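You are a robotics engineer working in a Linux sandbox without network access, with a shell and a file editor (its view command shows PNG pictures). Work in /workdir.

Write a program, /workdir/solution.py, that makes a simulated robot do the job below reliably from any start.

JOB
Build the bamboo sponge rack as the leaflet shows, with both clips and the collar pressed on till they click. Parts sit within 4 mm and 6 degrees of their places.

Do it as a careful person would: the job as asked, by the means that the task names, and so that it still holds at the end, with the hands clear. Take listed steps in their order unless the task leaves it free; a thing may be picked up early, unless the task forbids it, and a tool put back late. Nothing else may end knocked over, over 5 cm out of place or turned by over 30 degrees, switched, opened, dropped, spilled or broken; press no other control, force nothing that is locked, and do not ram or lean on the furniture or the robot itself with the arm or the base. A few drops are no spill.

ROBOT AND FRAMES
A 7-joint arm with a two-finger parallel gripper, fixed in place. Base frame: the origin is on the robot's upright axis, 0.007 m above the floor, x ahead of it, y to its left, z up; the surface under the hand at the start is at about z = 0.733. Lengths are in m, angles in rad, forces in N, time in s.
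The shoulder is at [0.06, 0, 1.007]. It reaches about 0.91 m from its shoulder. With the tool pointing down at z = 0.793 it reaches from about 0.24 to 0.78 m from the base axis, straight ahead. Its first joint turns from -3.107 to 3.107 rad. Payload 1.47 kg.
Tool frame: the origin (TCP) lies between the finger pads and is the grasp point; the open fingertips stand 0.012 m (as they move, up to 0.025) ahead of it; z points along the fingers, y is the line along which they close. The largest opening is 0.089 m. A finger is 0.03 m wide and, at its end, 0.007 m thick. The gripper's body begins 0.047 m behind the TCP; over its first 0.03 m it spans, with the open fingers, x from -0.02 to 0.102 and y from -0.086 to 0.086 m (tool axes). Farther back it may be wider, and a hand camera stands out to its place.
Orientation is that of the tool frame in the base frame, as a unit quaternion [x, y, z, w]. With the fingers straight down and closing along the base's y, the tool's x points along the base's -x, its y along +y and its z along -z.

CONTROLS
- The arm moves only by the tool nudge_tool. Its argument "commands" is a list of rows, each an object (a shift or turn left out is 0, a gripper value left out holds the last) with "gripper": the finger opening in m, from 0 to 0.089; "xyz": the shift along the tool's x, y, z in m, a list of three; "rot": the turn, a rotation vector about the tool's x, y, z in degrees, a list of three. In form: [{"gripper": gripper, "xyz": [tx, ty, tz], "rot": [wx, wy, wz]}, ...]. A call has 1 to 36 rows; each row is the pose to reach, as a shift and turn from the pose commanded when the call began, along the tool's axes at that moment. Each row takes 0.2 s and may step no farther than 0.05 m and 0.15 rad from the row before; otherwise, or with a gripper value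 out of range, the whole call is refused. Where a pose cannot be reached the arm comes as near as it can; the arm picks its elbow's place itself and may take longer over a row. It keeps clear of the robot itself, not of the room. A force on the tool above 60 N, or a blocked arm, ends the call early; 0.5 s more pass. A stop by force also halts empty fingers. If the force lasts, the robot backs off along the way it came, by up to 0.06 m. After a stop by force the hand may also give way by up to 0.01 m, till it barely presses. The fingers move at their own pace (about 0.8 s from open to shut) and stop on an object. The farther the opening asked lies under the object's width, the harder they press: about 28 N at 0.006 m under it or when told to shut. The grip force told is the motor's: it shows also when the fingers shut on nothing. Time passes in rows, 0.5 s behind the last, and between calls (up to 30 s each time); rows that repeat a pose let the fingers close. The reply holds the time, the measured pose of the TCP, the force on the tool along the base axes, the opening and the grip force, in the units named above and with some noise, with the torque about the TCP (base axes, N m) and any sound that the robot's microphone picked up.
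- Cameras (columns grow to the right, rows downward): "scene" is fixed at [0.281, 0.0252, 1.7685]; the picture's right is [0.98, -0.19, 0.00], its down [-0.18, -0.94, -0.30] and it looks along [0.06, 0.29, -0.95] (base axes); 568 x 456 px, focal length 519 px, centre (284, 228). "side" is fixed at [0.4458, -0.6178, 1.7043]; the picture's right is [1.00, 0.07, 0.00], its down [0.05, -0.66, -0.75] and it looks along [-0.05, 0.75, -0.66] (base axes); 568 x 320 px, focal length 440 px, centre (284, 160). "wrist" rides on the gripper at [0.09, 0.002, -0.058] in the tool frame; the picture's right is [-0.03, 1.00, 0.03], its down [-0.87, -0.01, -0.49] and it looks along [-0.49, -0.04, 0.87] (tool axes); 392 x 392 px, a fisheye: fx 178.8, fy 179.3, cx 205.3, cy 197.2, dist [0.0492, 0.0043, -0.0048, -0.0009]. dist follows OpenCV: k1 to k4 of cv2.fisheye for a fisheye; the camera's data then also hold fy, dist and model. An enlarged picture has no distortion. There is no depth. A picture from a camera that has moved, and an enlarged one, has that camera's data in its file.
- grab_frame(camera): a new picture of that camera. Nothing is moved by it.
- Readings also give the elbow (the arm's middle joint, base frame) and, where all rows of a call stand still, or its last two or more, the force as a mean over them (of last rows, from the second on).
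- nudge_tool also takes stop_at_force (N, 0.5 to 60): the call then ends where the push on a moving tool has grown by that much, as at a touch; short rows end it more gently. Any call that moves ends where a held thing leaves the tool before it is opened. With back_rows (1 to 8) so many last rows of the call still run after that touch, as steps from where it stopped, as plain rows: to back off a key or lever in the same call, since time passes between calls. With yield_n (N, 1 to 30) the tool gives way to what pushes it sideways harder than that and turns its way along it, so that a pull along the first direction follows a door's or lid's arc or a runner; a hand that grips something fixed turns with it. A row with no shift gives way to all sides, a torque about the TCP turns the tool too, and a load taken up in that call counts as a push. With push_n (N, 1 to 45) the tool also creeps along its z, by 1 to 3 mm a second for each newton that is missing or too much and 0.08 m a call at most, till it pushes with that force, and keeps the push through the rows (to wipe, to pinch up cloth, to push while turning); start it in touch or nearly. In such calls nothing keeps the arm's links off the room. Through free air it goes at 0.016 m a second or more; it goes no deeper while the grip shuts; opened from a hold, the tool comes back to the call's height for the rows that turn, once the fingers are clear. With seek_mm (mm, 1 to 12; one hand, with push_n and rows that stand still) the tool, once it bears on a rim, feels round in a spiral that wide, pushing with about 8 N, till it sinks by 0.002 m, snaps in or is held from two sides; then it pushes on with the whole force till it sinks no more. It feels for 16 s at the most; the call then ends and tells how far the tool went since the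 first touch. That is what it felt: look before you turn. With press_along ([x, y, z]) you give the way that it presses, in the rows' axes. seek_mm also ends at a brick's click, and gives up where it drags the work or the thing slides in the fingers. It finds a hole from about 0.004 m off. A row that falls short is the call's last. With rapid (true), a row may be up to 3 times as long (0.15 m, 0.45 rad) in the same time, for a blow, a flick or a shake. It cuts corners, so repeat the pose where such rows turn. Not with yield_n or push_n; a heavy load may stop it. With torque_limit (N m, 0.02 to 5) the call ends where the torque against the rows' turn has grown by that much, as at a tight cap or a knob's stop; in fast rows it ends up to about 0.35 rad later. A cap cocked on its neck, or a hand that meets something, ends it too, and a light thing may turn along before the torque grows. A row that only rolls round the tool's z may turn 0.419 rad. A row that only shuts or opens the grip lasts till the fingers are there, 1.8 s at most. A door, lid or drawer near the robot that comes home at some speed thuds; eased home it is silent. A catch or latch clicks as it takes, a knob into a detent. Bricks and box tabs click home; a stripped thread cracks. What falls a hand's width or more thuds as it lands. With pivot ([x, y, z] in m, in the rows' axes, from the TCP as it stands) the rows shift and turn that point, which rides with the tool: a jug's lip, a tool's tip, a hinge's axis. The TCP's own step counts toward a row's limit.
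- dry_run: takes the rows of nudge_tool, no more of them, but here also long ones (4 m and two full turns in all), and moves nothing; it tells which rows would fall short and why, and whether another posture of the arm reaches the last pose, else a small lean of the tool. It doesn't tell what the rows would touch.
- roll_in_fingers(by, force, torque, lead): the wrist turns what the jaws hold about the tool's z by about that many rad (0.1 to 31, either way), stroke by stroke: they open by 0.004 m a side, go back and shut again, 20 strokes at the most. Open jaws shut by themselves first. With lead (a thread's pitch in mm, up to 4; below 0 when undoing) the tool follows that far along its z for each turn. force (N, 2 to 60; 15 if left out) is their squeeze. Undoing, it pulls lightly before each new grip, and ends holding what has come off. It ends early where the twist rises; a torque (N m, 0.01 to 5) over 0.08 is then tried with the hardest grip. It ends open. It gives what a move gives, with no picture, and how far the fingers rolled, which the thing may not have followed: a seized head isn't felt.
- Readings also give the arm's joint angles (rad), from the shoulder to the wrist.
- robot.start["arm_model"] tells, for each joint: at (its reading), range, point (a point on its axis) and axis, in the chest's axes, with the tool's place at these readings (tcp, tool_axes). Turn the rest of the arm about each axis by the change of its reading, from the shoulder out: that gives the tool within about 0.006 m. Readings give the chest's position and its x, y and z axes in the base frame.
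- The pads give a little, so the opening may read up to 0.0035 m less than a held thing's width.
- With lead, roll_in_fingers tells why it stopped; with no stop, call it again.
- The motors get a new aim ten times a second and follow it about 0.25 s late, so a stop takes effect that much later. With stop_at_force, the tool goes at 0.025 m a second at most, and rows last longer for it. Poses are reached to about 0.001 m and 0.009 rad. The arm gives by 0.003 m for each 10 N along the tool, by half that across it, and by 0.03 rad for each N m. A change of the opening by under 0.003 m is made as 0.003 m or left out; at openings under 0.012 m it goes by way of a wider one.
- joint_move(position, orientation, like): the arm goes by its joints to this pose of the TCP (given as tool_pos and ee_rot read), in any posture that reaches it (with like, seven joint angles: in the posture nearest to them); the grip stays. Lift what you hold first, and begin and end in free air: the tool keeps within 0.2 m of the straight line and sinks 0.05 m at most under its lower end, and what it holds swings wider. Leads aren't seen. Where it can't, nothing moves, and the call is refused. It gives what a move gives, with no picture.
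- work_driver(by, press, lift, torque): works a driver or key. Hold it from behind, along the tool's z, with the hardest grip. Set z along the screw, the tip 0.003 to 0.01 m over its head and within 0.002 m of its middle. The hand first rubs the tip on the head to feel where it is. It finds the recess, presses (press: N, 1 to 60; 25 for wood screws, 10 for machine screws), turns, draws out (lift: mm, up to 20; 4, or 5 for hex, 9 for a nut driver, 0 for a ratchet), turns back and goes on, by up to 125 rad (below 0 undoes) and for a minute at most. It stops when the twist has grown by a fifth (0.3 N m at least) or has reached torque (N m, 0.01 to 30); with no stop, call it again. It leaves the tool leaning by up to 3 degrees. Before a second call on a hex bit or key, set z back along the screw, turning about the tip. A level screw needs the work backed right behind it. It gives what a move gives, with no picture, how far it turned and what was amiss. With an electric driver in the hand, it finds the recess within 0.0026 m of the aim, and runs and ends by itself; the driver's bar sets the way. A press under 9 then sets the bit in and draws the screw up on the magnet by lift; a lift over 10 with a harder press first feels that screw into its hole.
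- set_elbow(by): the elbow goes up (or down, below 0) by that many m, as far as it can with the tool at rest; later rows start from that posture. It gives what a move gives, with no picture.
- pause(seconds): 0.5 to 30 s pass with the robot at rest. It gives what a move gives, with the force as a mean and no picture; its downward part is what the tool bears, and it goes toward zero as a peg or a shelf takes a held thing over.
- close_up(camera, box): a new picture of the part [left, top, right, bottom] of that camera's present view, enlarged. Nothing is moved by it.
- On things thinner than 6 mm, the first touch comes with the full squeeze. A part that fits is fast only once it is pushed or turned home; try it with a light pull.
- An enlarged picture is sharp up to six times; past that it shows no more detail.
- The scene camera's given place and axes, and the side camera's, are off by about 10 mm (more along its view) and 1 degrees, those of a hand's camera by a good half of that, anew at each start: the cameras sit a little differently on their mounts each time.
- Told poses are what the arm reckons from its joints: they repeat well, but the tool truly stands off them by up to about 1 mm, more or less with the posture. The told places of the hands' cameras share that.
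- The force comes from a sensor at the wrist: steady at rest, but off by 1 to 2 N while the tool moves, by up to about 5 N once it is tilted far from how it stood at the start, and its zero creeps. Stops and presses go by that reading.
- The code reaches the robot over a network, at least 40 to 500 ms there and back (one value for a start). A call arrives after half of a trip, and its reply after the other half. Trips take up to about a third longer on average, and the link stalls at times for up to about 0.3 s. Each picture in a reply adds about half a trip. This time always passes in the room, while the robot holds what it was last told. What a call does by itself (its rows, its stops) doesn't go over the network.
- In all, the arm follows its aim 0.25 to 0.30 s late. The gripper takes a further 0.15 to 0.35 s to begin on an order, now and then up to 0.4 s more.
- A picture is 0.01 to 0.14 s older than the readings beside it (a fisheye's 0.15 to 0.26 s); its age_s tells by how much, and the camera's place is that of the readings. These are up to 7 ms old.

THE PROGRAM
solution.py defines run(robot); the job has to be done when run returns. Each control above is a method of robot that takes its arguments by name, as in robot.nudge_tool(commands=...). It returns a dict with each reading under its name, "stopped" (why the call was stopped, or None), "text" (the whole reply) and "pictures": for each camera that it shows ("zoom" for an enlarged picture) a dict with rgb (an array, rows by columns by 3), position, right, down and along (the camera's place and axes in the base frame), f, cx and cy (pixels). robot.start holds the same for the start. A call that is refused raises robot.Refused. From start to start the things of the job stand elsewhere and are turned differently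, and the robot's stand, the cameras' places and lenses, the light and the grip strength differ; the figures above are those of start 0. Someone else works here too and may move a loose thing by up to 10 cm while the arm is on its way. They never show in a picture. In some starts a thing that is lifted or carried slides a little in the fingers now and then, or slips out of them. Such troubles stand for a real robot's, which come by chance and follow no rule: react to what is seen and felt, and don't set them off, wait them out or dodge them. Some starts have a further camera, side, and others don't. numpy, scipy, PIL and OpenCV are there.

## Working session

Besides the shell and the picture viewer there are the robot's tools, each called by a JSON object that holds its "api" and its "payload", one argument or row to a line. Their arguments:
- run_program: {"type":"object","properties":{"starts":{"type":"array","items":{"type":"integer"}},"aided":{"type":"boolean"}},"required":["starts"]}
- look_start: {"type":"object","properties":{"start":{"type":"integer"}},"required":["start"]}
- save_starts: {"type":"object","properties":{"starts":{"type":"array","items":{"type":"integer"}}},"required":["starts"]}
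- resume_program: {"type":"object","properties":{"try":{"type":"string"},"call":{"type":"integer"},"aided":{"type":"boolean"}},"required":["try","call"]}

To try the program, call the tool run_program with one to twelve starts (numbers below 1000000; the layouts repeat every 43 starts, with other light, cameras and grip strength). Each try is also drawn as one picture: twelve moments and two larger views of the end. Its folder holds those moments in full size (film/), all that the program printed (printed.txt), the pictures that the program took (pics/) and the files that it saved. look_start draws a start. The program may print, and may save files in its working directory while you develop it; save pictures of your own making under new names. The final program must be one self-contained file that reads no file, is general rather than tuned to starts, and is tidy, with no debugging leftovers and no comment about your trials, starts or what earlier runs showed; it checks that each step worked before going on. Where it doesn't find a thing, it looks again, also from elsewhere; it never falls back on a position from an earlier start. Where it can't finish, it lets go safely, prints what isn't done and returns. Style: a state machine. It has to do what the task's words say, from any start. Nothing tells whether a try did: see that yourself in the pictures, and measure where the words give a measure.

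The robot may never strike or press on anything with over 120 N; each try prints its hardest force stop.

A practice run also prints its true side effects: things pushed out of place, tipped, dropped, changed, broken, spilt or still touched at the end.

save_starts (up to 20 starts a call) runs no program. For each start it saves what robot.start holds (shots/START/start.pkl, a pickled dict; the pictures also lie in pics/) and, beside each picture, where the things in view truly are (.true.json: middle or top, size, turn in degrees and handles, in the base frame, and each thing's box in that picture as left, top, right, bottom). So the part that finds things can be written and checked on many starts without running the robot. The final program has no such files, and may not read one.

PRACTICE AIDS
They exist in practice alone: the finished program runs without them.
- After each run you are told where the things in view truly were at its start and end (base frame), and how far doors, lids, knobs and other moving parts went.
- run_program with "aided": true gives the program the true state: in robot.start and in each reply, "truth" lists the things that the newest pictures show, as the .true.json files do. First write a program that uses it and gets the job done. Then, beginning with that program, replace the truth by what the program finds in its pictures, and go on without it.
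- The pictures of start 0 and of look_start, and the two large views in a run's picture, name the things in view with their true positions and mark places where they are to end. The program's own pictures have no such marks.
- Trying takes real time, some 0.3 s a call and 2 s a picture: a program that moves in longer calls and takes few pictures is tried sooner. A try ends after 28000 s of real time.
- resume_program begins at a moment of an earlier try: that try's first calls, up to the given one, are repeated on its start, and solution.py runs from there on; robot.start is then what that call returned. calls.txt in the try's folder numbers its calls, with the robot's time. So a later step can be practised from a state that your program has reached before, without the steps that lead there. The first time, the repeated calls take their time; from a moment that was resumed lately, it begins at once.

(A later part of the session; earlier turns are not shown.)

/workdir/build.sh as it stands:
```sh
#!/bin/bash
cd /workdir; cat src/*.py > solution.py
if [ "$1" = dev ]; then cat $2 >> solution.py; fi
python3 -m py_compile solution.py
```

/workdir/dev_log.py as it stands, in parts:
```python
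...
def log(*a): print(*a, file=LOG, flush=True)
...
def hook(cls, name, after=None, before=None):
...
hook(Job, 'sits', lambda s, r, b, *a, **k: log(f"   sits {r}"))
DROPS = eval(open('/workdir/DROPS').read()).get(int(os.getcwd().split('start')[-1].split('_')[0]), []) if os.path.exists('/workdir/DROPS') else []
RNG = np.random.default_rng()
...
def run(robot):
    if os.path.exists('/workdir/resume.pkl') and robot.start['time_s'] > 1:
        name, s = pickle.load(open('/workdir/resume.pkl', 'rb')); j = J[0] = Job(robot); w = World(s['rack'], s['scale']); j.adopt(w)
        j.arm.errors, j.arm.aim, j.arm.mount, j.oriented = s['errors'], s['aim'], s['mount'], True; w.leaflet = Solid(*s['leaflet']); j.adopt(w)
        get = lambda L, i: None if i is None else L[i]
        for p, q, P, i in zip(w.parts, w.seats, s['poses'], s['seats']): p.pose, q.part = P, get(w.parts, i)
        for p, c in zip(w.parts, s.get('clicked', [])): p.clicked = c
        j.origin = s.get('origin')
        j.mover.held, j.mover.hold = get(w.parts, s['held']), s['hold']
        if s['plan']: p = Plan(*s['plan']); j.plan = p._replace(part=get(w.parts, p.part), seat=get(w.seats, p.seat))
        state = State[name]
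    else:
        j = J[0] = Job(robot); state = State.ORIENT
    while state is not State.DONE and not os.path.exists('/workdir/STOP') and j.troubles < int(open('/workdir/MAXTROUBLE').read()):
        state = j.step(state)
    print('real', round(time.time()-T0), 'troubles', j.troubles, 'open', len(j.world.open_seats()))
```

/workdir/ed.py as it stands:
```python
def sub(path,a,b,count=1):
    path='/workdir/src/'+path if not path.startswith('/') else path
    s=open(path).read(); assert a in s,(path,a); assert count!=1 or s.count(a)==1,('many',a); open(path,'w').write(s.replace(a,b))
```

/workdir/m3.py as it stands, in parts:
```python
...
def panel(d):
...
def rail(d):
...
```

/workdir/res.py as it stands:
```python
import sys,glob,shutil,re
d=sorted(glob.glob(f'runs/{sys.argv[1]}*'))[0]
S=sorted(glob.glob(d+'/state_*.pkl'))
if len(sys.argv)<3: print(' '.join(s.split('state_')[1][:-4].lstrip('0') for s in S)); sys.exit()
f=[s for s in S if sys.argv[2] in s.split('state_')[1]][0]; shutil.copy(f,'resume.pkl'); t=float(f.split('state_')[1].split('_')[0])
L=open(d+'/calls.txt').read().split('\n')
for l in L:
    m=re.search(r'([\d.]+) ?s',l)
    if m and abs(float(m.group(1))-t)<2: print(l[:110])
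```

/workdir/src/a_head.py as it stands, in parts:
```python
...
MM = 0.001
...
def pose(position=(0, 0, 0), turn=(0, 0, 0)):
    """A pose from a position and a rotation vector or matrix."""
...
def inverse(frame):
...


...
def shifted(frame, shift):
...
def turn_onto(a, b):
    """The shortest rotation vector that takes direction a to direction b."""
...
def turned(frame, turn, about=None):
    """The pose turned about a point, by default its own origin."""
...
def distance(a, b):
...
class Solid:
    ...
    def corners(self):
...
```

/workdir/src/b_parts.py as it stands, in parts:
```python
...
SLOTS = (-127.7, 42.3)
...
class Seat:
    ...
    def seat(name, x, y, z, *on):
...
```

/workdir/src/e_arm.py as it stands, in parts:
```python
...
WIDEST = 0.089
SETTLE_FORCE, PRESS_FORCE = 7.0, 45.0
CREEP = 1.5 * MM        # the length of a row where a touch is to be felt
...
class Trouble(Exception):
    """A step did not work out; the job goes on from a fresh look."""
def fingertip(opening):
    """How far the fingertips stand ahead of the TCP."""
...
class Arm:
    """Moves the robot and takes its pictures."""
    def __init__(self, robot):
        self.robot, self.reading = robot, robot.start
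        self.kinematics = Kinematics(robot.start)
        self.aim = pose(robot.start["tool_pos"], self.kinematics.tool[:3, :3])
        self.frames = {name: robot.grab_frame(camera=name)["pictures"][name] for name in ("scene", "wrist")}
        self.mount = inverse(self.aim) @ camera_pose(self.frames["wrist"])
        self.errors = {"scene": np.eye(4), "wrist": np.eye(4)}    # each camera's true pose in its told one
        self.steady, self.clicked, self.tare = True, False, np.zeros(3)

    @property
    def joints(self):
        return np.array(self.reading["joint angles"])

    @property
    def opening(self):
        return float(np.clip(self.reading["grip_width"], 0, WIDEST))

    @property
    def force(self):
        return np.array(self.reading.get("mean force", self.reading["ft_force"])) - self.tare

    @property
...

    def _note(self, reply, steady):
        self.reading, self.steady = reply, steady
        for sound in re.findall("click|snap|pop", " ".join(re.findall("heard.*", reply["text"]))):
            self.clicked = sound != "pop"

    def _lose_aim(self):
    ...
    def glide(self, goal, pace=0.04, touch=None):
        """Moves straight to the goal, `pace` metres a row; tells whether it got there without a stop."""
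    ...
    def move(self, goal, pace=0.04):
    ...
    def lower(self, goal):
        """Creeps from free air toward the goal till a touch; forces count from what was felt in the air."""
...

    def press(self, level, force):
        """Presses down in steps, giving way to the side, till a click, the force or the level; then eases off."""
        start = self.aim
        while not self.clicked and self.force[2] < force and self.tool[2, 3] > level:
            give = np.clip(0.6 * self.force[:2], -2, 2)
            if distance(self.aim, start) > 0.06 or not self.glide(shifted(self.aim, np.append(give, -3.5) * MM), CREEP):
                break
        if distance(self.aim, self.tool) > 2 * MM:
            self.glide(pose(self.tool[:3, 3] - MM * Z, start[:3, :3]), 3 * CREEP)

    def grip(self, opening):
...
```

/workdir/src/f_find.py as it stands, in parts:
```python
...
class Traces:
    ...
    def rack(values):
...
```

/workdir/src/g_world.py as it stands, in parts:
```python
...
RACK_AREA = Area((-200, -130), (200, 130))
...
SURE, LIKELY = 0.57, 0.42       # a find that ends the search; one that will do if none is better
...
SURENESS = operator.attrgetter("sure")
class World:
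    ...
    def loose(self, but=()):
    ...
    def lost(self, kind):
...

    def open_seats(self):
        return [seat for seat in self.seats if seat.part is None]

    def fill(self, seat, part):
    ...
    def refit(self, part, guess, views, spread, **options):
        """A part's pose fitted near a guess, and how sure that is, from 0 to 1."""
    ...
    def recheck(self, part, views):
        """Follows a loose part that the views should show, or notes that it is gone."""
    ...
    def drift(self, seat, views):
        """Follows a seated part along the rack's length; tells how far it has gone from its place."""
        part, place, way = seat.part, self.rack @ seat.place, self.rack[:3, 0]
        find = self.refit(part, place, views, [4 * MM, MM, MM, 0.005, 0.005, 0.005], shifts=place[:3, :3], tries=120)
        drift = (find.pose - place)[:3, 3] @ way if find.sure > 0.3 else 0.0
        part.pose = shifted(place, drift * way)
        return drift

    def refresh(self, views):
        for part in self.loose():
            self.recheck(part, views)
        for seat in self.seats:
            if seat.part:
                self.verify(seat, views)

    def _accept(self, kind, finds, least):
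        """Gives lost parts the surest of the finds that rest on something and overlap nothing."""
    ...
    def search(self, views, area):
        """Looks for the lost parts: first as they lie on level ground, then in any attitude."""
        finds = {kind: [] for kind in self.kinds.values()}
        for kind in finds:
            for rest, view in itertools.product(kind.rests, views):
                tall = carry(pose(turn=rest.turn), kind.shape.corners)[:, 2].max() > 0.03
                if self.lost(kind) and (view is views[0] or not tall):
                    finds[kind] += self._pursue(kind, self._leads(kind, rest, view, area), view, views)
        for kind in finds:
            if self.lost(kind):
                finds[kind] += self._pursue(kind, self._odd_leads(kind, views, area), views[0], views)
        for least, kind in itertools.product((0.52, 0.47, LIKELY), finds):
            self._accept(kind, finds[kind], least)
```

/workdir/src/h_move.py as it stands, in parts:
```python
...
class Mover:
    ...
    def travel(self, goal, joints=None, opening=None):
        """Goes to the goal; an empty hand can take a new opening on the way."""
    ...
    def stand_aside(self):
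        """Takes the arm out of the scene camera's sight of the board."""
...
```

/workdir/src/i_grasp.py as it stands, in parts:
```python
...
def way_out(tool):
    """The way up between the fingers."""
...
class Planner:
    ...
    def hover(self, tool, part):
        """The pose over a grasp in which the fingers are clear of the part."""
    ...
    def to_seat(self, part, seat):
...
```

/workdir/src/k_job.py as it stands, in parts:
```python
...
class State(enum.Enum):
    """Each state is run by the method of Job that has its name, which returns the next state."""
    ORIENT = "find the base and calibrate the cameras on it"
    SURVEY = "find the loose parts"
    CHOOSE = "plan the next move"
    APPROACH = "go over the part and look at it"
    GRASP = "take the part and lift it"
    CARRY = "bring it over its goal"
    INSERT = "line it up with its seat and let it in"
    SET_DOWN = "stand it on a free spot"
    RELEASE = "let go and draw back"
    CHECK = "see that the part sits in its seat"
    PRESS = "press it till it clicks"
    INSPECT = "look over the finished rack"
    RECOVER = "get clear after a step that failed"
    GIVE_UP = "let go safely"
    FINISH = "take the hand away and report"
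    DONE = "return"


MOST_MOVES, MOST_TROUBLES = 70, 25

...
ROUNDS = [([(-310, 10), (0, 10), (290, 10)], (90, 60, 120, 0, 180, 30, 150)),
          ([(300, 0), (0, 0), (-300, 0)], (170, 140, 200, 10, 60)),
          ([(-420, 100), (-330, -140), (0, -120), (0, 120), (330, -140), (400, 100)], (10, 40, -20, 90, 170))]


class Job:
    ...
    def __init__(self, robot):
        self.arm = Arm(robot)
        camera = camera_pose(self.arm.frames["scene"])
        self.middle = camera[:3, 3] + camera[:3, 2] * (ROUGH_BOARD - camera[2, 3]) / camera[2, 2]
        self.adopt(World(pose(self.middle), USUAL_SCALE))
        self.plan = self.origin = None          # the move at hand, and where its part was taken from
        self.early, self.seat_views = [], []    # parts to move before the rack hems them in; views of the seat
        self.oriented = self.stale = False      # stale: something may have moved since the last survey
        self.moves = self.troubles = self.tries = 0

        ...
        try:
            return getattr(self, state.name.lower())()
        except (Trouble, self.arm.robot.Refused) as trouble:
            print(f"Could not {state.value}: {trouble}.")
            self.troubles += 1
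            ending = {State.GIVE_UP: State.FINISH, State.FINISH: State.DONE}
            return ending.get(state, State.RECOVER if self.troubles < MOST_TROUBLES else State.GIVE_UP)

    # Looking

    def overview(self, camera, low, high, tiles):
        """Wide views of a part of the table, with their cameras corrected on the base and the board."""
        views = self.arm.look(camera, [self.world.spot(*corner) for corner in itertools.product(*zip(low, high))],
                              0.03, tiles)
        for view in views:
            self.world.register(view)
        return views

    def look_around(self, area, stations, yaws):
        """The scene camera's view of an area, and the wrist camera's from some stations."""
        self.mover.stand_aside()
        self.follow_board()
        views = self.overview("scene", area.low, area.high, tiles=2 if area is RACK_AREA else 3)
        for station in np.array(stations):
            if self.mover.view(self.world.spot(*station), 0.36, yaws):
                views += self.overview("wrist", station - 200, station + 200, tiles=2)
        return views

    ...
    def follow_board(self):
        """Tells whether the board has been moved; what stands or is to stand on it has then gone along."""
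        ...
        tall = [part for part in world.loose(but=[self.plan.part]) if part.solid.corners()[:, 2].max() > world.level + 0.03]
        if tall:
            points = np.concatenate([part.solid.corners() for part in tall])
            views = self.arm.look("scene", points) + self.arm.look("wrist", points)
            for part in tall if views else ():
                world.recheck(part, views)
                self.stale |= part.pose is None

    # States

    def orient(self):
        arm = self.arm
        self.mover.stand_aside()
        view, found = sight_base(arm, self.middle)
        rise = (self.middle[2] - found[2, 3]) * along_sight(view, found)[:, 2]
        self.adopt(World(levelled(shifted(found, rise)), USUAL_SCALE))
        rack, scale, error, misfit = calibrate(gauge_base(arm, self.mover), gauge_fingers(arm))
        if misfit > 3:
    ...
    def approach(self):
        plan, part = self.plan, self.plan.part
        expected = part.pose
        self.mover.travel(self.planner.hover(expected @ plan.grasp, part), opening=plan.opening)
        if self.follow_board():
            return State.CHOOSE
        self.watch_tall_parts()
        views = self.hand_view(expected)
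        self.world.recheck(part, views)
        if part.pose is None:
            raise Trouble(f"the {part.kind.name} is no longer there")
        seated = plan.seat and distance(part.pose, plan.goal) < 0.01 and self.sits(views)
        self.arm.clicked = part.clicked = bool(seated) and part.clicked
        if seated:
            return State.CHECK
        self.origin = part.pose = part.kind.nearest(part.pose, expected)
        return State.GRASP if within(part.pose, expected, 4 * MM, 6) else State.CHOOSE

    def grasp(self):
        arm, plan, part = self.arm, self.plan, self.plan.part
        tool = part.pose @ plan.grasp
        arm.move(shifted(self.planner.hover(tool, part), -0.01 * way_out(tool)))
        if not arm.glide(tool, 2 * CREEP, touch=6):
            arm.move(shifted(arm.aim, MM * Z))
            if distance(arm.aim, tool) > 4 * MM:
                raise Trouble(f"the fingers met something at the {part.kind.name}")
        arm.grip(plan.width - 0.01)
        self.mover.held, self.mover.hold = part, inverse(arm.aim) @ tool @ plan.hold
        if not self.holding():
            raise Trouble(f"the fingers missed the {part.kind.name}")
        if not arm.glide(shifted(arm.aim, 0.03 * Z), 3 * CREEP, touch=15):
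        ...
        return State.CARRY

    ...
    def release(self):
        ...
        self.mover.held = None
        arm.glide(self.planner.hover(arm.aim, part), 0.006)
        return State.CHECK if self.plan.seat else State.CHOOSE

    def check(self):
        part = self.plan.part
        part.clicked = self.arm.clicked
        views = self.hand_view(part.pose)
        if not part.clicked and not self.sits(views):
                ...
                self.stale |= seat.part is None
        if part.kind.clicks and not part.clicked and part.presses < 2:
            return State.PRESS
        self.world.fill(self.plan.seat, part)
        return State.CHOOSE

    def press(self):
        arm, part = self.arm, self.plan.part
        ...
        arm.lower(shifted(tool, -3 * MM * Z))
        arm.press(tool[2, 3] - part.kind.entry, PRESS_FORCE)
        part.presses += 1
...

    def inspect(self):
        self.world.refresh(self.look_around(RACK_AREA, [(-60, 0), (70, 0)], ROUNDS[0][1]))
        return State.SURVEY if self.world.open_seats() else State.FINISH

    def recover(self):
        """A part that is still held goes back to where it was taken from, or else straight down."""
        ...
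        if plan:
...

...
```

```bash
cd /workdir && cat > /tmp/e.py <<'E'
from ed import sub
sub('e_arm.py','SETTLE_FORCE, PRESS_FORCE = 7.0, 45.0','SETTLE_FORCE, PRESS_FORCE = 7.0, 50.0')
sub('e_arm.py','''    def press(self, level, force):
        """Presses down in steps, giving way to the side, till a click, the force or the level; then eases off."""
        start = self.aim
        while not self.clicked and self.force[2] < force and self.tool[2, 3] > level:
            give''','''    def press(self, level, force, more=0):
        """Presses down in steps, giving way to the side, till the force, the level or `more` steps past a click."""
        start = self.aim
        while (more or not self.clicked) and self.force[2] < force and self.tool[2, 3] > level:
            more -= self.clicked
            give''')
sub('k_job.py','arm.press(tool[2, 3] - part.kind.entry, PRESS_FORCE)','arm.press(tool[2, 3] - part.kind.entry, PRESS_FORCE, more=2 + 3 * part.presses)')
sub('k_job.py','part.presses < 2:','part.presses < MOST_PRESSES:')
sub('k_job.py','MOST_MOVES, MOST_TROUBLES = 70, 25','MOST_MOVES, MOST_TROUBLES, MOST_PRESSES, MOST_NUDGES = 70, 25, 4, 6')
sub('g_world.py','''        part, place, way = seat.part, self.rack @ seat.place, self.rack[:3, 0]
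        find = self.refit(part, place, views, [4 * MM, MM, MM, 0.005, 0.005, 0.005], shifts=place[:3, :3], tries=120)
        drift = (find.pose - place)[:3, 3] @ way if find.sure > 0.3 else 0.0
        part.pose = shifted(place, drift * way)
        return drift
''','''        part, place = seat.part, self.rack @ seat.place
        find = max((self.refit(part, place @ pose(slide * MM * X), views, [0.8 * MM] * 3 + [0.004] * 3)
                    for slide in np.linspace(-9, 9, 13)), key=SURENESS)
        drift = (inverse(place) @ find.pose)[0, 3] if find.sure > 0.3 else 0.0
        part.pose = place @ pose(drift * X)
        return drift
''')
sub('g_world.py','''    def open_seats(self):''','''    def seats_of(self, name):
        return [seat for seat in self.seats if seat.kind.name == name]

    def open_seats(self):''')
sub('k_job.py','''    RECOVER = "get clear''','''    NUDGE = "slide the rail back to the middle"
    RECOVER = "get clear''')
sub('k_job.py','self.moves = self.troubles = self.tries = 0','self.moves = self.troubles = self.tries = self.nudges = 0')
sub('k_job.py','''        self.world.refresh(self.look_around(RACK_AREA, [(-60, 0), (70, 0)], ROUNDS[0][1]))
        return State.SURVEY if self.world.open_seats() else State.FINISH
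''','''        """Under its clips the rail is free to slide along itself, and its caps can make a panel lean."""
        world = self.world
        views = self.look_around(RACK_AREA, RAIL_ENDS, ROUNDS[0][1])
        world.refresh(views)
        if world.open_seats():
            return State.SURVEY
        drifts = [world.drift(seat, views) for seat in world.seats_of("rail clip") + world.seats_of("cloth rail")]
        true = np.abs(drifts).max() < (1.8 + 0.25 * self.nudges) * MM
        return State.FINISH if true or self.nudges == MOST_NUDGES else State.NUDGE

    def nudge(self):
        """The rail is eased off its notches, so that it does not drag the panels and they can right themselves."""
        arm, (seat,) = self.arm, self.world.seats_of("cloth rail")
        self.nudges += 1
        plan = self.planner.to_seat(seat.part, seat)
        if not plan:
            raise Trouble("the hand has no room at the rail")
        tool = seat.part.pose @ plan.grasp
        goal = shifted(tool, (plan.goal - seat.part.pose)[:3, 3])
        self.mover.travel(self.planner.hover(tool, seat.part), opening=plan.opening)
        if self.follow_board():
            return State.INSPECT
        self.close_on(tool, plan)
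        for stop in (shifted(tool, 0.6 * MM * Z), shifted(goal, 0.6 * MM * Z), shifted(goal, 1.6 * MM * Z), goal):
            arm.glide(stop, CREEP / 3, touch=10)
        arm.grip(plan.opening)
        arm.glide(self.planner.hover(arm.aim, seat.part), 0.01)
        return State.INSPECT
''')
sub('k_job.py','''        arm.move(shifted(self.planner.hover(tool, part), -0.01 * way_out(tool)))
        if not arm.glide(tool, 2 * CREEP, touch=6):
            arm.move(shifted(arm.aim, MM * Z))
            if distance(arm.aim, tool) > 4 * MM:
                raise Trouble(f"the fingers met something at the {part.kind.name}")
        arm.grip(plan.width - 0.01)
        self.mover.held''','''        self.close_on(tool, plan)
        self.mover.held''')
sub('k_job.py','''    # States
''','''    def close_on(self, tool, plan):
        """From over a grasp, goes down to it and shuts the fingers."""
        arm = self.arm
        arm.move(shifted(self.planner.hover(tool, plan.part), -0.01 * way_out(tool)))
        if not arm.glide(tool, 2 * CREEP, touch=6):
            arm.move(shifted(arm.aim, MM * Z))
            if distance(arm.aim, tool) > 4 * MM:
                raise Trouble(f"the fingers met something at the {plan.part.kind.name}")
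        arm.grip(plan.width - 0.01)

    # States
''')
sub('k_job.py','''(10, 40, -20, 90, 170))]
''','''(10, 40, -20, 90, 170))]
RAIL_ENDS = [(SLOTS[0] - 15, 0), (SLOTS[1] + 15, 0)]
''')
sub('k_job.py','    # Looking\n','    # Steps that the states share\n')
E
PYTHONPATH=. python3 /tmp/e.py; grep -n "^SLOTS\|^FORK\|^RINGS\|^NOTCHES\|^PLATE\|^CLIP" src/*.py
python3 - <<'E'
s=open('/workdir/dev_log.py').read()
s=s.replace("DROPS = eval(","hook(World, 'drift', lambda s, r, b, seat, views: log(f'   drift {seat.kind.name} {r*1e3:.1f}'))\nSTART = int(os.getcwd().split('start')[-1].split('_')[0])\nDROPS = eval(",1)
s=s.replace("os.path.exists('/workdir/resume.pkl') and ","").replace("open('/workdir/resume.pkl', 'rb')","open(f'/workdir/resume_{START}.pkl', 'rb')")
open('/workdir/dev_log.py','w').write(s)
s=open('/workdir/res.py').read().replace("shutil.copy(f,'resume.pkl')","shutil.copy(f,'resume_%s.pkl'%d.split('start')[-1].split('_')[0])"); open('/workdir/res.py','w').write(s)
E
./build.sh dev dev_log.py; cp resume.pkl resume_7.pkl; python3 res.py 025_start8 447.6_INSERT; python3 res.py 025_start4 | tr ' ' '\n' | tail -2
```

```text
src/b_parts.py:5:SLOTS = (-127.7, 42.3)
src/b_parts.py:6:RINGS = ((112.4, 43.0), (112.4, -43.0))
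src/b_parts.py:7:PLATE, BOARD = 14.0, 12.0
src/b_parts.py:8:NOTCHES = (18.0, -10.0, -38.0, -66.0)
src/b_parts.py:9:FORK = 58.9
src/b_parts.py:10:CLIP_DEPTH = 8.0
298 446.5 s joint_move
299 447.6 s pause
300 447.8 s close_up
301 448.6 s close_up
843.4_CHOOSE
843.4_INSPECT
```

```bash
cd /workdir && python3 res.py 025_start4 843.4_INSPECT
```

```text
498 841.9 s pause
499 843.4 s nudge_tool
500 843.8 s close_up
501 845.2 s joint_move
```

{"api": "resume_program", "payload": {
  "try": "025_start7",
  "call": 501
}}

```text
start 7: the program ran to its end; ended at 1120 s after 195 calls; force stops 0; side effects: none; picture: runs/026_start7/film.png
truly, at the start (base frame, m): end panel middle [0.594, 0.264, 0.809], turned 136.0 degrees; end panel middle [0.628, 0.231, 0.809], turned 136.0 degrees; slat middle [0.295, 0.488, 0.753], turned -134.0 degrees; slat middle [0.267, 0.515, 0.753], turned -134.0 degrees; slat middle [0.238, 0.543, 0.753], turned -134.0 degrees; slat middle [0.21, 0.571, 0.753], turned -134.0 degrees; cloth rail middle [0.141, 0.632, 0.745], turned 25.0 degrees; brush holder middle [0.761, 0.175, 0.787], turned 162.0 degrees; scourer holder middle [0.652, 0.164, 0.762], turned 116.0 degrees; rail clip middle [0.483, 0.143, 0.75], turned 81.0 degrees; rail clip middle [0.572, 0.137, 0.75], turned 153.0 degrees; brush collar middle [0.56, 0.061, 0.751], turned -75.0 degrees; rack base middle [0.422, 0.352, 0.757], turned -44.0 degrees
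truly, at the end (base frame, m): end panel middle [0.335, 0.437, 0.822], turned -44.0 degrees; end panel middle [0.451, 0.324, 0.822], turned -44.0 degrees; slat middle [0.405, 0.393, 0.798], turned -44.0 degrees; slat middle [0.386, 0.374, 0.798], turned 136.0 degrees; slat middle [0.368, 0.354, 0.798], turned 136.0 degrees; slat middle [0.349, 0.335, 0.798], turned 136.0 degrees; cloth rail middle [0.43, 0.421, 0.874], turned -44.0 degrees; brush holder middle [0.527, 0.308, 0.801], turned 160.0 degrees; scourer holder middle [0.47, 0.249, 0.775], turned 114.0 degrees; rail clip middle [0.374, 0.477, 0.889], turned 136.0 degrees; rail clip middle [0.49, 0.364, 0.891], turned 136.0 degrees; brush collar middle [0.527, 0.308, 0.847], turned -74.0 degrees; rack base middle [0.422, 0.352, 0.757], turned -44.0 degrees; rack parts board middle [0.429, 0.359, 0.744], turned -44.0 degrees
Could not plan the next move: no rail clip is to be had.
Could not plan the next move: no rail clip is to be had.
real 1019 troubles 14 open 1
```

```bash
cd /workdir && grep -v "^      t " runs/026_start7/log.txt | grep -v "follow\|view\|board" | cut -c1-150 | head -60; awk '/== NUDGE/{c++; p=1} /== INSPECT/{p=0} p&&c<=1' runs/026_start7/log.txt | cut -c1-125
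```

```text
== INSPECT real 803 sim 875.4
   verify slat sure 0.85/0.85 n 511 offset 1.0 off [-0.9  0.5 -0. ][ 0.3 -0.3 -0.2]
   verify slat sure 0.69/0.70 n 659 offset 1.3 off [-1.1  0.   0.7][-1.7 -0.2 -0.2]
   verify slat sure 0.78/0.78 n 650 offset 1.2 off [-1.1  0.4  0.2][-0.1 -0.4 -0.2]
   verify slat sure 0.78/0.78 n 633 offset 1.2 off [-1.1  0.3  0.2][-0.2 -0.3 -0.2]
   verify rail clip sure 0.73/0.75 n 193 offset 1.1 off [-0.6  0.5  1.2][-0.4 -0.5  0.1]
   verify rail clip sure 0.18/0.74 n 196 offset 4.8 off [-5.8 -0.4  1.3][-0.4 -2.2  0.4]
   verify scourer holder sure 0.74/0.74 n 289 offset 0.5 off [-0.5  0.2 -0.2][0. 0. 0.]
   verify brush collar sure 0.82/0.82 n 361 offset 0.9 off [ 0.   1.1 -1. ][0.1 0.1 0. ]
   drift rail clip -0.7
   drift rail clip -5.9
   drift cloth rail -6.1
== NUDGE real 820 sim 895.8
== INSPECT real 853 sim 931.3
   verify slat sure 0.82/0.82 n 510 offset 0.8 off [ 0.3  0.2 -0.3][ 0.3 -0.3 -0.2]
   verify slat sure 0.68/0.69 n 660 offset 0.9 off [ 0.3 -0.3  0.4][-1.8 -0.2 -0.2]
   verify slat sure 0.77/0.77 n 655 offset 0.6 off [ 0.2 -0.  -0.1][-0.2 -0.3 -0.2]
   verify slat sure 0.78/0.78 n 632 offset 0.4 off [ 0.2 -0.  -0. ][-0.2 -0.2 -0.2]
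   verify rail clip sure 0.71/0.72 n 193 offset 0.8 off [0.3 0.2 1. ][-0.3 -0.3  0.3]
   verify rail clip sure 0.19/0.20 n 196 offset 0.7 off [ 0.6 -0.2  1. ][ 0.  -0.1 -0.1]
   verify scourer holder sure 0.74/0.74 n 286 offset 0.6 off [-0.5  0.2 -0.2][ 0.2 -0.   0. ]
   verify brush collar sure 0.82/0.82 n 361 offset 0.8 off [-0.   1.  -0.9][ 0.   0.2 -0. ]
== SURVEY real 868 sim 949.5
   verify slat sure 0.83/0.83 n 425 offset 0.4 off [ 0.3  0.1 -0.3][ 0.2  0.  -0.1]
   verify slat sure 0.75/0.75 n 528 offset 0.4 off [ 0.2 -0.1  0.1][-0.   0.2 -0.2]
   verify slat sure 0.79/0.79 n 531 offset 0.4 off [ 0.2 -0.1 -0.1][-0.   0.2 -0.2]
   verify slat sure 0.77/0.77 n 498 offset 0.4 off [ 0.2 -0.1 -0.1][-0.2  0.3 -0.2]
   verify rail clip sure 0.70/0.67 n 240 offset 0.6 off [0.1 0.1 0.7][ 0.5 -0.6 -0.2]
   verify scourer holder sure 0.72/0.72 n 451 offset 0.5 off [-0.6  0.1  0.6][-0.1 -0.3  0. ]
   verify brush collar sure 0.74/0.74 n 449 offset 0.8 off [-0.1  0.7  0.2][-0.2 -0.2 -0. ]
   l clip [-684.2  213.6   -2.7]T90
== CHOOSE real 986 sim 1068.9
   TROUBLE
== RECOVER real 986 sim 1068.9
== SURVEY real 996 sim 1092.2
   recheck rail clip sure 0.00 n 0 moved [0. 0. 0.][0. 0. 0.]
   verify slat sure 0.83/0.83 n 426 offset 0.4 off [ 0.2  0.  -0.2][ 0.3  0.  -0.1]
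   verify slat sure 0.75/0.75 n 530 offset 0.5 off [ 0.1 -0.1  0.2][-0.1  0.1 -0.2]
   verify slat sure 0.80/0.80 n 533 offset 0.4 off [ 0.2 -0.1 -0. ][-0.   0.1 -0.2]
   verify slat sure 0.77/0.77 n 493 offset 0.5 off [ 0.2 -0.2  0. ][-0.2  0.2 -0.2]
   verify rail clip sure 0.70/0.68 n 240 offset 0.7 off [ 0.2 -0.1  1. ][ 0.5 -0.7 -0.1]
   verify scourer holder sure 0.73/0.73 n 457 offset 0.4 off [-0.6  0.1  0.5][-0.  -0.2 -0. ]
   verify brush collar sure 0.76/0.76 n 456 offset 0.7 off [-0.1  0.6  0.2][-0.3 -0.2 -0. ]
   l clip [-684.2  213.6   -2.7]T90
== CHOOSE real 1018 sim 1118.3
   TROUBLE
== NUDGE real 820 sim 895.8
      t 901.4 at [ 55.8 -42.1 262.3] F [-0.6  0.8  0.6] w 28.1  
      t 905.4 at [-46.1  55.4 204.6] F [-0.2  0.1  0.6] w 28.1  
      t 906.4 at [-46.3  55.6 203.4] F [0.1 0.4 0.5] w 28.1  
      t 907.7 at [-46.3  55.6 203.4] F [0.  0.4 0.6] w 28.1  
   view 5 scene (456, 568)
   board [0.52, 0.53, 0.14, 0.14, 0.17, 0.12, 0.12] 
      t 910.3 at [-46.5  56.  194. ] F [0.  0.6 1. ] w 28.1  
      t 914.8 at [-46.3  55.6 148.6] F [0.  0.3 0.6] w 28.1  
      t 917.1 at [-46.2  55.6 148.8] F [0.  0.3 0.9] w 11.0  ['heard: pop']
      t 918.7 at [-46.2  55.9 149.3] F [0.1 0.2 0.7] w 11.0  
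      t 922.6 at [-40.5  55.7 149.2] F [0.3 0.7 0.5] w 11.0  
      t 924.5 at [-40.5  55.9 150.4] F [0.3 0.5 0.6] w 11.0  
      t 926.6 at [-40.4  55.7 148.9] F [0.  0.4 0.3] w 11.0  
      t 928.9 at [-40.4  55.7 148.9] F [0.  0.1 0.3] w 27.0  
      t 931.3 at [-40.6  55.4 203.4] F [0.  0.6 0.5] w 27.0  
```

```bash
cd /workdir && cat > /tmp/e.py <<'E'
from ed import sub
sub('k_job.py','''        world.refresh(views)
        if world.open_seats():
            return State.SURVEY
        drifts = [world.drift(seat, views) for seat in world.seats_of("rail clip") + world.seats_of("cloth rail")]
''','''        drifts = [world.drift(seat, views) for seat in world.seats_of("rail clip") + world.seats_of("cloth rail")]
        world.refresh(views)
        if world.open_seats():
            return State.SURVEY
''')
E
PYTHONPATH=. python3 /tmp/e.py
cat >> dev_log.py <<'E'
_ai = Arm.__init__
def ai(self, robot):
    cu = robot.close_up
    def close_up(**k):
        r = cu(**k)
        if 'heard' in r['text']: log('   CLOSEUP', re.findall('heard.*', r['text']))
        return r
    try: robot.close_up = close_up
    except Exception as e: log('nohook', e)
    _ai(self, robot)
Arm.__init__ = ai
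E
./build.sh dev dev_log.py; grep -h -o "heard[^]]*" runs/02[0-5]*/log.txt | sort | uniq -c
```

```text
      9 heard: pop'
     51 heard: snap'
      8 heard: thud'
      2 heard: thud', 'stopped: the held thing left the tool; the commanded pose is now the measured one'
```

{"api": "resume_program", "payload": {
  "try": "025_start8",
  "call": 299
}}

```text
start 8: the program ran to its end; ended at 984 s after 351 calls; force stops 0; side effects: none; picture: runs/027_start8/film.png
truly, at the start (base frame, m): end panel middle [0.608, 0.272, 0.809], turned 132.0 degrees; end panel middle [0.64, 0.212, 0.809], turned 134.0 degrees; slat middle [0.315, 0.479, 0.754], turned -136.0 degrees; slat middle [0.287, 0.508, 0.754], turned -136.0 degrees; slat middle [0.173, 0.618, 0.742], turned -141.0 degrees; slat middle [0.243, 0.548, 0.754], turned -137.0 degrees; cloth rail middle [0.204, 0.594, 0.752], turned -136.0 degrees; brush holder middle [0.678, 0.171, 0.788], turned -76.0 degrees; scourer holder middle [0.657, 0.074, 0.763], turned 2.0 degrees; rail clip middle [0.583, 0.04, 0.751], turned -76.0 degrees; rail clip middle [0.518, 0.144, 0.751], turned 55.0 degrees; brush collar middle [0.58, 0.374, 0.752], turned 133.0 degrees; rack base middle [0.437, 0.339, 0.758], turned -46.0 degrees; rack parts board middle [0.444, 0.346, 0.745], turned -46.0 degrees
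truly, at the end (base frame, m): end panel middle [0.353, 0.427, 0.823], turned -46.0 degrees; end panel middle [0.465, 0.311, 0.823], turned -46.0 degrees; slat middle [0.421, 0.381, 0.799], turned -46.0 degrees; slat middle [0.402, 0.362, 0.799], turned 134.0 degrees; slat middle [0.364, 0.325, 0.799], turned 134.0 degrees; slat middle [0.383, 0.344, 0.799], turned 134.0 degrees; cloth rail middle [0.45, 0.407, 0.875], turned 134.0 degrees; brush holder middle [0.542, 0.292, 0.801], turned -43.0 degrees; scourer holder middle [0.482, 0.236, 0.776], turned 3.0 degrees; rail clip middle [0.505, 0.35, 0.89], turned -46.0 degrees; rail clip middle [0.394, 0.465, 0.891], turned 134.0 degrees; brush collar middle [0.542, 0.292, 0.848], turned 155.0 degrees
Could not line it up with its seat and let it in: the brush collar is not to be made out in the fingers.
Could not go over the part and look at it: the brush collar is no longer there.
Not sure: a rail clip is in its place, but was not heard to click.
real 988 troubles 2 open 0
```

```bash
cd /workdir && f=runs/027_start8/log.txt; grep -n "CLOSEUP\|nohook\|drift\|heard\|== NUDGE\|== PRESS\|== FINISH" $f | cut -c1-110;  awk '/== PRESS/{c++; p=1} /== CHECK/{p=0} p&&(c==1||c==3)' $f | cut -c1-125
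```

```text
26:== PRESS real 361 sim 464.6
32:      t 477.8 at [-121.3   56.4  179.3] F [-1.3 -1.4 15.5] w 0.0  ['heard: snap']
35:      t 483.3 at [-120.9   56.8  180.4] F [0.2 0.6 3.3] w 0.0  ['heard: pop']
43:== PRESS real 394 sim 486.3
49:      t 498.9 at [-121.3   56.2  179.3] F [ 0.7  0.3 14.5] w 0.0  ['heard: snap']
55:      t 509.9 at [-121.2   56.4  180.5] F [-0.2  0.3  3. ] w 0.0  ['heard: pop']
63:== PRESS real 437 sim 512.9
69:      t 525.4 at [-121.6   57.1  179.3] F [-1.  -1.1 16. ] w 0.0  ['heard: snap']
79:      t 543.7 at [-121.5   55.7  200.6] F [ 0.2  0.4 -0.6] w 0.0  ['heard: pop']
86:== PRESS real 490 sim 545.0
92:      t 557.6 at [-121.7   56.9  179.3] F [-0.3 -0.9 15.7] w 0.0  ['heard: snap']
103:      t 576.2 at [-120.9   55.9  198.3] F [ 0.5  1.  -0.9] w 0.0  ['heard: pop', 'stops so far: 1']
160:== PRESS real 592 sim 621.6
172:      t 644.4 at [ 39.9  57.3 178.9] F [-1.  -0.5 32.3] w 0.0  ['heard: snap', 'stops so far: 1']
434:== PRESS real 886 sim 895.7
441:      t 912.3 at [107.1  41.5 137.9] F [-1.6  0.6 20.7] w 28.8  ['heard: snap', 'stops so far: 1']
462:   drift rail clip 0.0
463:   drift rail clip -0.0
464:   drift cloth rail 3.8
473:== NUDGE real 938 sim 933.3
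502:   drift rail clip 0.6
503:   drift rail clip 0.1
504:   drift cloth rail 1.5
513:== FINISH real 985 sim 978.5
== PRESS real 361 sim 464.6
      t 467.1 at [-122.5   56.5  220.3] F [ 0.5  0.8 -0.6] w 0.0  
      t 468.4 at [-121.6   56.3  200.1] F [ 0.4  0.8 -0.7] w 0.0  
      t 472.7 at [-121.8   57.1  180.5] F [-0.5 -0.5  3.6] w 0.0  
      t 474.4 at [-121.7   56.9  180.2] F [-1.2 -0.7  9. ] w 0.0  
      t 476.1 at [-121.8   56.5  180.2] F [ 0.4  0.5 12.1] w 0.0  
      t 477.8 at [-121.3   56.4  179.3] F [-1.3 -1.4 15.5] w 0.0  ['heard: snap']
      t 479.5 at [-121.8   56.3  179.1] F [-0.6 -1.4 19.7] w 0.0  
      t 481.2 at [-120.9   56.   179.3] F [ 0.6  0.9 22.4] w 0.0  
      t 483.3 at [-120.9   56.8  180.4] F [0.2 0.6 3.3] w 0.0  ['heard: pop']
      t 485.0 at [-121.7   56.4  200.1] F [ 0.4  0.7 -0.7] w 0.0  
      t 486.3 at [-122.8   56.4  220.6] F [ 0.5  0.7 -0.8] w 0.0  
== PRESS real 437 sim 512.9
      t 514.7 at [-122.6   56.4  220.2] F [ 0.5  0.6 -0.6] w 0.0  
      t 516.0 at [-121.4   56.4  201. ] F [ 0.4  0.9 -0.5] w 0.0  
      t 520.3 at [-121.3   56.8  180.5] F [0.1 0.3 3.8] w 0.0  
      t 522.0 at [-121.2   57.1  180.4] F [0.  0.2 7.8] w 0.0  
      t 523.7 at [-121.1   57.4  180.2] F [-0.7 -0.6 13. ] w 0.0  
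      t 525.4 at [-121.6   57.1  179.3] F [-1.  -1.1 16. ] w 0.0  ['heard: snap']
      t 527.1 at [-121.9   57.   179.2] F [-0.5 -0.5 20.2] w 0.0  
      t 528.8 at [-121.6   56.9  179.1] F [-0.5 -0.5 23.3] w 0.0  
      t 530.5 at [-121.8   56.9  179. ] F [-0.7 -1.  28.2] w 0.0  
      t 532.2 at [-121.6   56.8  178.9] F [-1.2 -1.2 32. ] w 0.0  
      t 534.0 at [-121.6   56.5  178.9] F [ 0.6  0.5 34.9] w 0.0  
      t 535.6 at [-121.4   56.6  178.8] F [-1.9 -1.9 40.8] w 0.0  
      t 537.4 at [-121.6   56.5  178.8] F [ 0.  -0.6 43.7] w 0.0  
      t 539.0 at [-121.1   56.5  178.7] F [-2.2 -2.7 49.6] w 0.0  
      t 542.0 at [-120.6   56.7  179.4] F [0.8 1.4 2.6] w 0.0  
      t 543.7 at [-121.5   55.7  200.6] F [ 0.2  0.4 -0.6] w 0.0  ['heard: pop']
      t 545.0 at [-122.5   56.3  220.3] F [ 0.4  0.8 -0.6] w 0.0  
```

```bash
cd /workdir && cat > /tmp/e.py <<'E'
from ed import sub
import re
sub('e_arm.py','SETTLE_FORCE, PRESS_FORCE = 7.0, 50.0','SETTLE_FORCE, PRESS_FORCE = 7.0, 48.0')
sub('e_arm.py','''    def press(self, level, force, more=0):
        """Presses down in steps, giving way to the side, till the force, the level or `more` steps past a click."""
        start = self.aim
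        while (more or not self.clicked) and self.force[2] < force and self.tool[2, 3] > level:
            more -= self.clicked
            give''','''    def press(self, level, force):
        """Presses down in steps, giving way to the side, till the force, the level or one step past a click."""
        start, home = self.aim, self.clicked
        while not home and self.force[2] < force and self.tool[2, 3] > level:
            home = self.clicked
            give''')
sub('e_arm.py','self.steady, self.clicked, self.tare = True, False, np.zeros(3)','''self.steady, self.tare = True, np.zeros(3)
        self.sound = None       # the last sound of a push fit going on or coming off''')
sub('e_arm.py','''            self.clicked = sound != "pop"
''','''            self.sound = sound
''')
sub('e_arm.py','''    def _note(self''','''    @property
    def clicked(self):
        return self.sound in ("click", "snap")

    def _note(self''')
sub('g_world.py','''    def refresh(self, views):
        for part in self.loose():
            self.recheck(part, views)
''','''    def drifts(self, views):
        """The drifts of the clips that are on, and last that of the rail."""
        seats = self.seats_of("rail clip") + self.seats_of("cloth rail")
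        return np.array([self.drift(seat, views) for seat in seats if seat.part])

    def refresh(self, views):
        for part in self.loose():
            self.recheck(part, views)
        self.drifts(views)
''')
sub('g_world.py','''        """Looks for the lost parts: first as they lie on level ground, then in any attitude."""
''','''        """Looks for the lost parts: first in their seats, then as they lie on level ground, then in any attitude."""
        for seat in self.open_seats():
            for part in self.lost(seat.kind)[:1]:
                find = self.refit(part, self.rack @ seat.place, views, [2 * MM] * 3 + [0.025] * 3, tries=80)
                self._accept(seat.kind, [find], SURE)
''')
s=open('src/k_job.py').read()
a=s.index('    def press(self):'); b=s.index('    def recover(self):')
s=s[:a]+'''    def true_up(self):
        """The rail is free to slide along itself; an end cap can then keep a clip from holding, or tip a panel."""
        views = self.look_from(RAIL_ENDS, ROUNDS[0][1])
        if self.follow_board():
            return State.CHOOSE
        drifts = self.world.drifts(views)
        allowed = 1.3 * MM if self.plan else 2.2 * MM
        if (np.abs(drifts - self.rail_bias()) > allowed).any() and self.nudges < MOST_NUDGES:
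            return State.NUDGE
        return State.PRESS if self.plan else State.FINISH

    def nudge(self):
        """The rail is eased off its notches, so that it does not drag the panels and they can right themselves."""
        arm, world = self.arm, self.world
        seat, = world.seats_of("cloth rail")
        self.nudges += 1
        plan = self.planner.to_seat(seat.part, seat)
        if not plan:
            return State.PRESS if self.plan else State.FINISH
        tool = seat.part.pose @ plan.grasp
        goal = shifted(tool, (plan.goal - seat.part.pose)[:3, 3] + self.rail_bias() * world.rack[:3, 0])
        self.mover.travel(self.planner.hover(tool, seat.part), opening=plan.opening)
        if self.follow_board():
            return State.CHOOSE
        arm.sound = None
        self.reach_for(tool, plan.part)
        for opening in (plan.width + 3 * MM, plan.width - 3 * MM):
            arm.grip(opening)
        for stop in (shifted(goal, 0.6 * MM * Z), shifted(goal, 1.6 * MM * Z), goal):
            arm.glide(stop, CREEP / 3, touch=10)
        arm.grip(plan.opening)
        arm.glide(self.planner.hover(arm.aim, seat.part), 0.01)
        for other in world.seats:
            if other.part:
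                world.fill(other, other.part)
        if arm.sound == "pop":
            return State.REFASTEN
        return State.PRESS if self.plan else State.TRUE_UP

    def refasten(self):
        """A clip that is still fast bears the press without a sound."""
        for seat in self.world.seats_of("rail clip"):
            if seat.part and (plan := self.planner.to_seat(seat.part, seat)):
                self.push_home(plan)
                if not seat.part.clicked:
                    seat.part = None
        return State.CHOOSE

    def press(self):
        self.push_home(self.plan)
        self.plan.part.presses += 1
        return State.CHECK

    def inspect(self):
        self.world.refresh(self.look_around(RACK_AREA, RAIL_ENDS, ROUNDS[0][1]))
        self.inspections += 1
        return State.SURVEY if self.world.open_seats() else State.TRUE_UP

'''+s[b:]
open('src/k_job.py','w').write(s)
sub('k_job.py','''    def close_on(self, tool, plan):
        """From over a grasp, goes down to it and shuts the fingers."""
        arm = self.arm
        arm.move(shifted(self.planner.hover(tool, plan.part), -0.01 * way_out(tool)))
''','''    def reach_for(self, tool, part):
        """From over a grasp, goes down to it."""
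        arm = self.arm
        arm.move(shifted(self.planner.hover(tool, part), -0.01 * way_out(tool)))
''')
sub('k_job.py','''at the {plan.part.kind.name}")
        arm.grip(plan.width - 0.01)
''','''at the {part.kind.name}")

    def push_home(self, plan):
        """Presses on a part in its seat with the fingertips, and notes what is heard."""
        arm, part = self.arm, plan.part
        hover = self.planner.hover(plan.goal @ inverse(plan.hold), part)
        self.mover.travel(hover, opening=part.kind.press_opening * self.world.scale)
        before = part.pose
        if self.follow_board():
            return self.push_home(plan._replace(goal=part.pose @ inverse(before) @ plan.goal))
        top = part.pose[:3, 3] + (part.kind.shape.corners[:, 2].max() + fingertip(arm.opening)) * Z
        tool = pose(top, turned(hover, turn_onto(hover[:3, 2], -Z))[:3, :3])
        arm.sound = None
        arm.move(shifted(tool, 0.02 * Z))
        arm.lower(shifted(tool, -3 * MM * Z))
        arm.press(tool[2, 3] - part.kind.entry, PRESS_FORCE)
        arm.glide(shifted(tool, 0.02 * Z), 0.01)
        arm.glide(hover)
        part.clicked = arm.clicked if arm.sound else part.clicked

    def rail_bias(self):
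        """How far the rail should lie from its place, toward a clip that is about to be pressed."""
        middle = self.world.seats_of("cloth rail")[0].place
        return 0.5 * MM * np.sign((self.plan.seat.place - middle)[0, 3]) if self.plan else 0.0
''')
sub('k_job.py','''        self.close_on(tool, plan)
''','''        self.reach_for(tool, part)
        arm.grip(plan.width - 0.01)
''')
sub('k_job.py','self.arm.clicked = part.clicked = bool(seated) and part.clicked','self.arm.sound, part.clicked = None, bool(seated) and part.clicked')
sub('k_job.py','''        part.clicked = self.arm.clicked
''','')
sub('k_job.py','''        arm.glide(self.planner.hover(arm.aim, part), 0.006)
''','''        arm.glide(self.planner.hover(arm.aim, part), 0.006)
        part.clicked = arm.clicked
''')
sub('k_job.py','''            return State.PRESS
        self.world.fill''','''            return State.TRUE_UP if part.kind.name == "rail clip" else State.PRESS
        self.world.fill''')
sub('k_job.py','''    def look_around(self, area, stations, yaws):
        """The scene camera's view of an area, and the wrist camera's from some stations."""
        self.mover.stand_aside()
        self.follow_board()
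        views = self.overview("scene", area.low, area.high, tiles=2 if area is RACK_AREA else 3)
''','''    def look_from(self, stations, yaws):
        """The wrist camera's views from some stations."""
        views = []
''')
sub('k_job.py','''        return views

    def hand_view''','''        return views

    def look_around(self, area, stations, yaws):
        """The scene camera's view of an area, and then the wrist camera's."""
        self.mover.stand_aside()
        self.follow_board()
        views = self.overview("scene", area.low, area.high, tiles=2 if area is RACK_AREA else 3)
        return views + self.look_from(stations, yaws)

    def hand_view''')
sub('k_job.py','''    PRESS = "press it till it clicks"
    INSPECT = "look over the finished rack"
    NUDGE = "slide the rail back to the middle"
''','''    TRUE_UP = "see that the rail lies in the middle"
    NUDGE = "slide the rail back to the middle"
    REFASTEN = "press the clips again after one came off"
    PRESS = "press the part till it clicks"
    INSPECT = "look over the finished rack"
''')
sub('k_job.py','MOST_MOVES, MOST_TROUBLES, MOST_PRESSES, MOST_NUDGES = 70, 25, 4, 6','MOST_MOVES, MOST_TROUBLES, MOST_PRESSES, MOST_NUDGES, MOST_INSPECTIONS = 70, 25, 5, 14, 4')
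sub('k_job.py','self.tries = self.nudges = 0','self.tries = self.nudges = self.inspections = 0')
sub('k_job.py','''            return State.INSPECT
        if self.stale''','''            return State.INSPECT if self.inspections < MOST_INSPECTIONS else State.TRUE_UP
        if self.stale''')
E
PYTHONPATH=. python3 /tmp/e.py; ./build.sh dev dev_log.py; grep -n "arm.clicked\|\.sound" src/k_job.py
```

```text
189:        arm.sound = None
195:        part.clicked = arm.clicked if arm.sound else part.clicked
264:        self.arm.sound, part.clicked = None, bool(seated) and part.clicked
304:        if arm.clicked or self.sits(views):
328:        part.clicked = arm.clicked
371:        arm.sound = None
382:        if arm.sound == "pop":
```

{"api": "resume_program", "payload": {
  "try": "025_start7",
  "call": 501
}}

```text
start 7: the program ran to its end; ended at 1463 s after 362 calls; force stops 0; side effects: none; picture: runs/028_start7/film.png
truly, at the start (base frame, m): end panel middle [0.594, 0.264, 0.809], turned 136.0 degrees; end panel middle [0.628, 0.231, 0.809], turned 136.0 degrees; slat middle [0.295, 0.488, 0.753], turned -134.0 degrees; slat middle [0.267, 0.515, 0.753], turned -134.0 degrees; slat middle [0.238, 0.543, 0.753], turned -134.0 degrees; slat middle [0.21, 0.571, 0.753], turned -134.0 degrees; cloth rail middle [0.141, 0.632, 0.745], turned 25.0 degrees; brush holder middle [0.761, 0.175, 0.787], turned 162.0 degrees; scourer holder middle [0.652, 0.164, 0.762], turned 116.0 degrees; rail clip middle [0.483, 0.143, 0.75], turned 81.0 degrees; rail clip middle [0.572, 0.137, 0.75], turned 153.0 degrees; brush collar middle [0.56, 0.061, 0.751], turned -75.0 degrees; rack base middle [0.422, 0.352, 0.757], turned -44.0 degrees
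truly, at the end (base frame, m): end panel middle [0.334, 0.437, 0.822], turned -44.0 degrees; end panel middle [0.45, 0.324, 0.822], turned -44.0 degrees; slat middle [0.405, 0.393, 0.798], turned -44.0 degrees; slat middle [0.386, 0.374, 0.798], turned 136.0 degrees; slat middle [0.368, 0.355, 0.798], turned 136.0 degrees; slat middle [0.349, 0.336, 0.798], turned 136.0 degrees; cloth rail middle [0.431, 0.421, 0.874], turned -44.0 degrees; brush holder middle [0.527, 0.308, 0.801], turned 160.0 degrees; scourer holder middle [0.47, 0.25, 0.775], turned 114.0 degrees; rail clip middle [0.373, 0.477, 0.889], turned 136.0 degrees; rail clip middle [0.489, 0.364, 0.889], turned 136.0 degrees; brush collar middle [0.527, 0.308, 0.847], turned -74.0 degrees
real 638 troubles 0 open 0
```

{"api": "resume_program", "payload": {
  "try": "025_start8",
  "call": 299
}}

```text
start 8: the program ran to its end; ended at 1444 s after 701 calls; force stops 0; side effects: none; picture: runs/029_start8/film.png
truly, at the start (base frame, m): end panel middle [0.608, 0.272, 0.809], turned 132.0 degrees; end panel middle [0.64, 0.212, 0.809], turned 134.0 degrees; slat middle [0.315, 0.479, 0.754], turned -136.0 degrees; slat middle [0.287, 0.508, 0.754], turned -136.0 degrees; slat middle [0.173, 0.618, 0.742], turned -141.0 degrees; slat middle [0.243, 0.548, 0.754], turned -137.0 degrees; cloth rail middle [0.204, 0.594, 0.752], turned -136.0 degrees; brush holder middle [0.678, 0.171, 0.788], turned -76.0 degrees; scourer holder middle [0.657, 0.074, 0.763], turned 2.0 degrees; rail clip middle [0.583, 0.04, 0.751], turned -76.0 degrees; rail clip middle [0.518, 0.144, 0.751], turned 55.0 degrees; brush collar middle [0.58, 0.374, 0.752], turned 133.0 degrees; rack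 base middle [0.437, 0.339, 0.758], turned -46.0 degrees; rack parts board middle [0.444, 0.346, 0.745], turned -46.0 degrees
truly, at the end (base frame, m): end panel middle [0.354, 0.425, 0.823], turned -46.0 degrees; end panel middle [0.465, 0.311, 0.823], turned -46.0 degrees; slat middle [0.422, 0.38, 0.799], turned -46.0 degrees; slat middle [0.403, 0.362, 0.799], turned 134.0 degrees; slat middle [0.364, 0.325, 0.799], turned 134.0 degrees; slat middle [0.383, 0.343, 0.799], turned 134.0 degrees; cloth rail middle [0.448, 0.408, 0.875], turned 134.0 degrees; brush holder middle [0.54, 0.292, 0.801], turned -86.0 degrees; scourer holder middle [0.483, 0.235, 0.776], turned 40.0 degrees; rail clip middle [0.505, 0.35, 0.89], turned -46.0 degrees; rail clip middle [0.397, 0.462, 0.89], turned 134.0 degrees; brush collar middle [0.54, 0.292, 0.848], turned 102.0 degrees
Could not go over the part and look at it: the brush holder is no longer there.
real 1114 troubles 1 open 0
```

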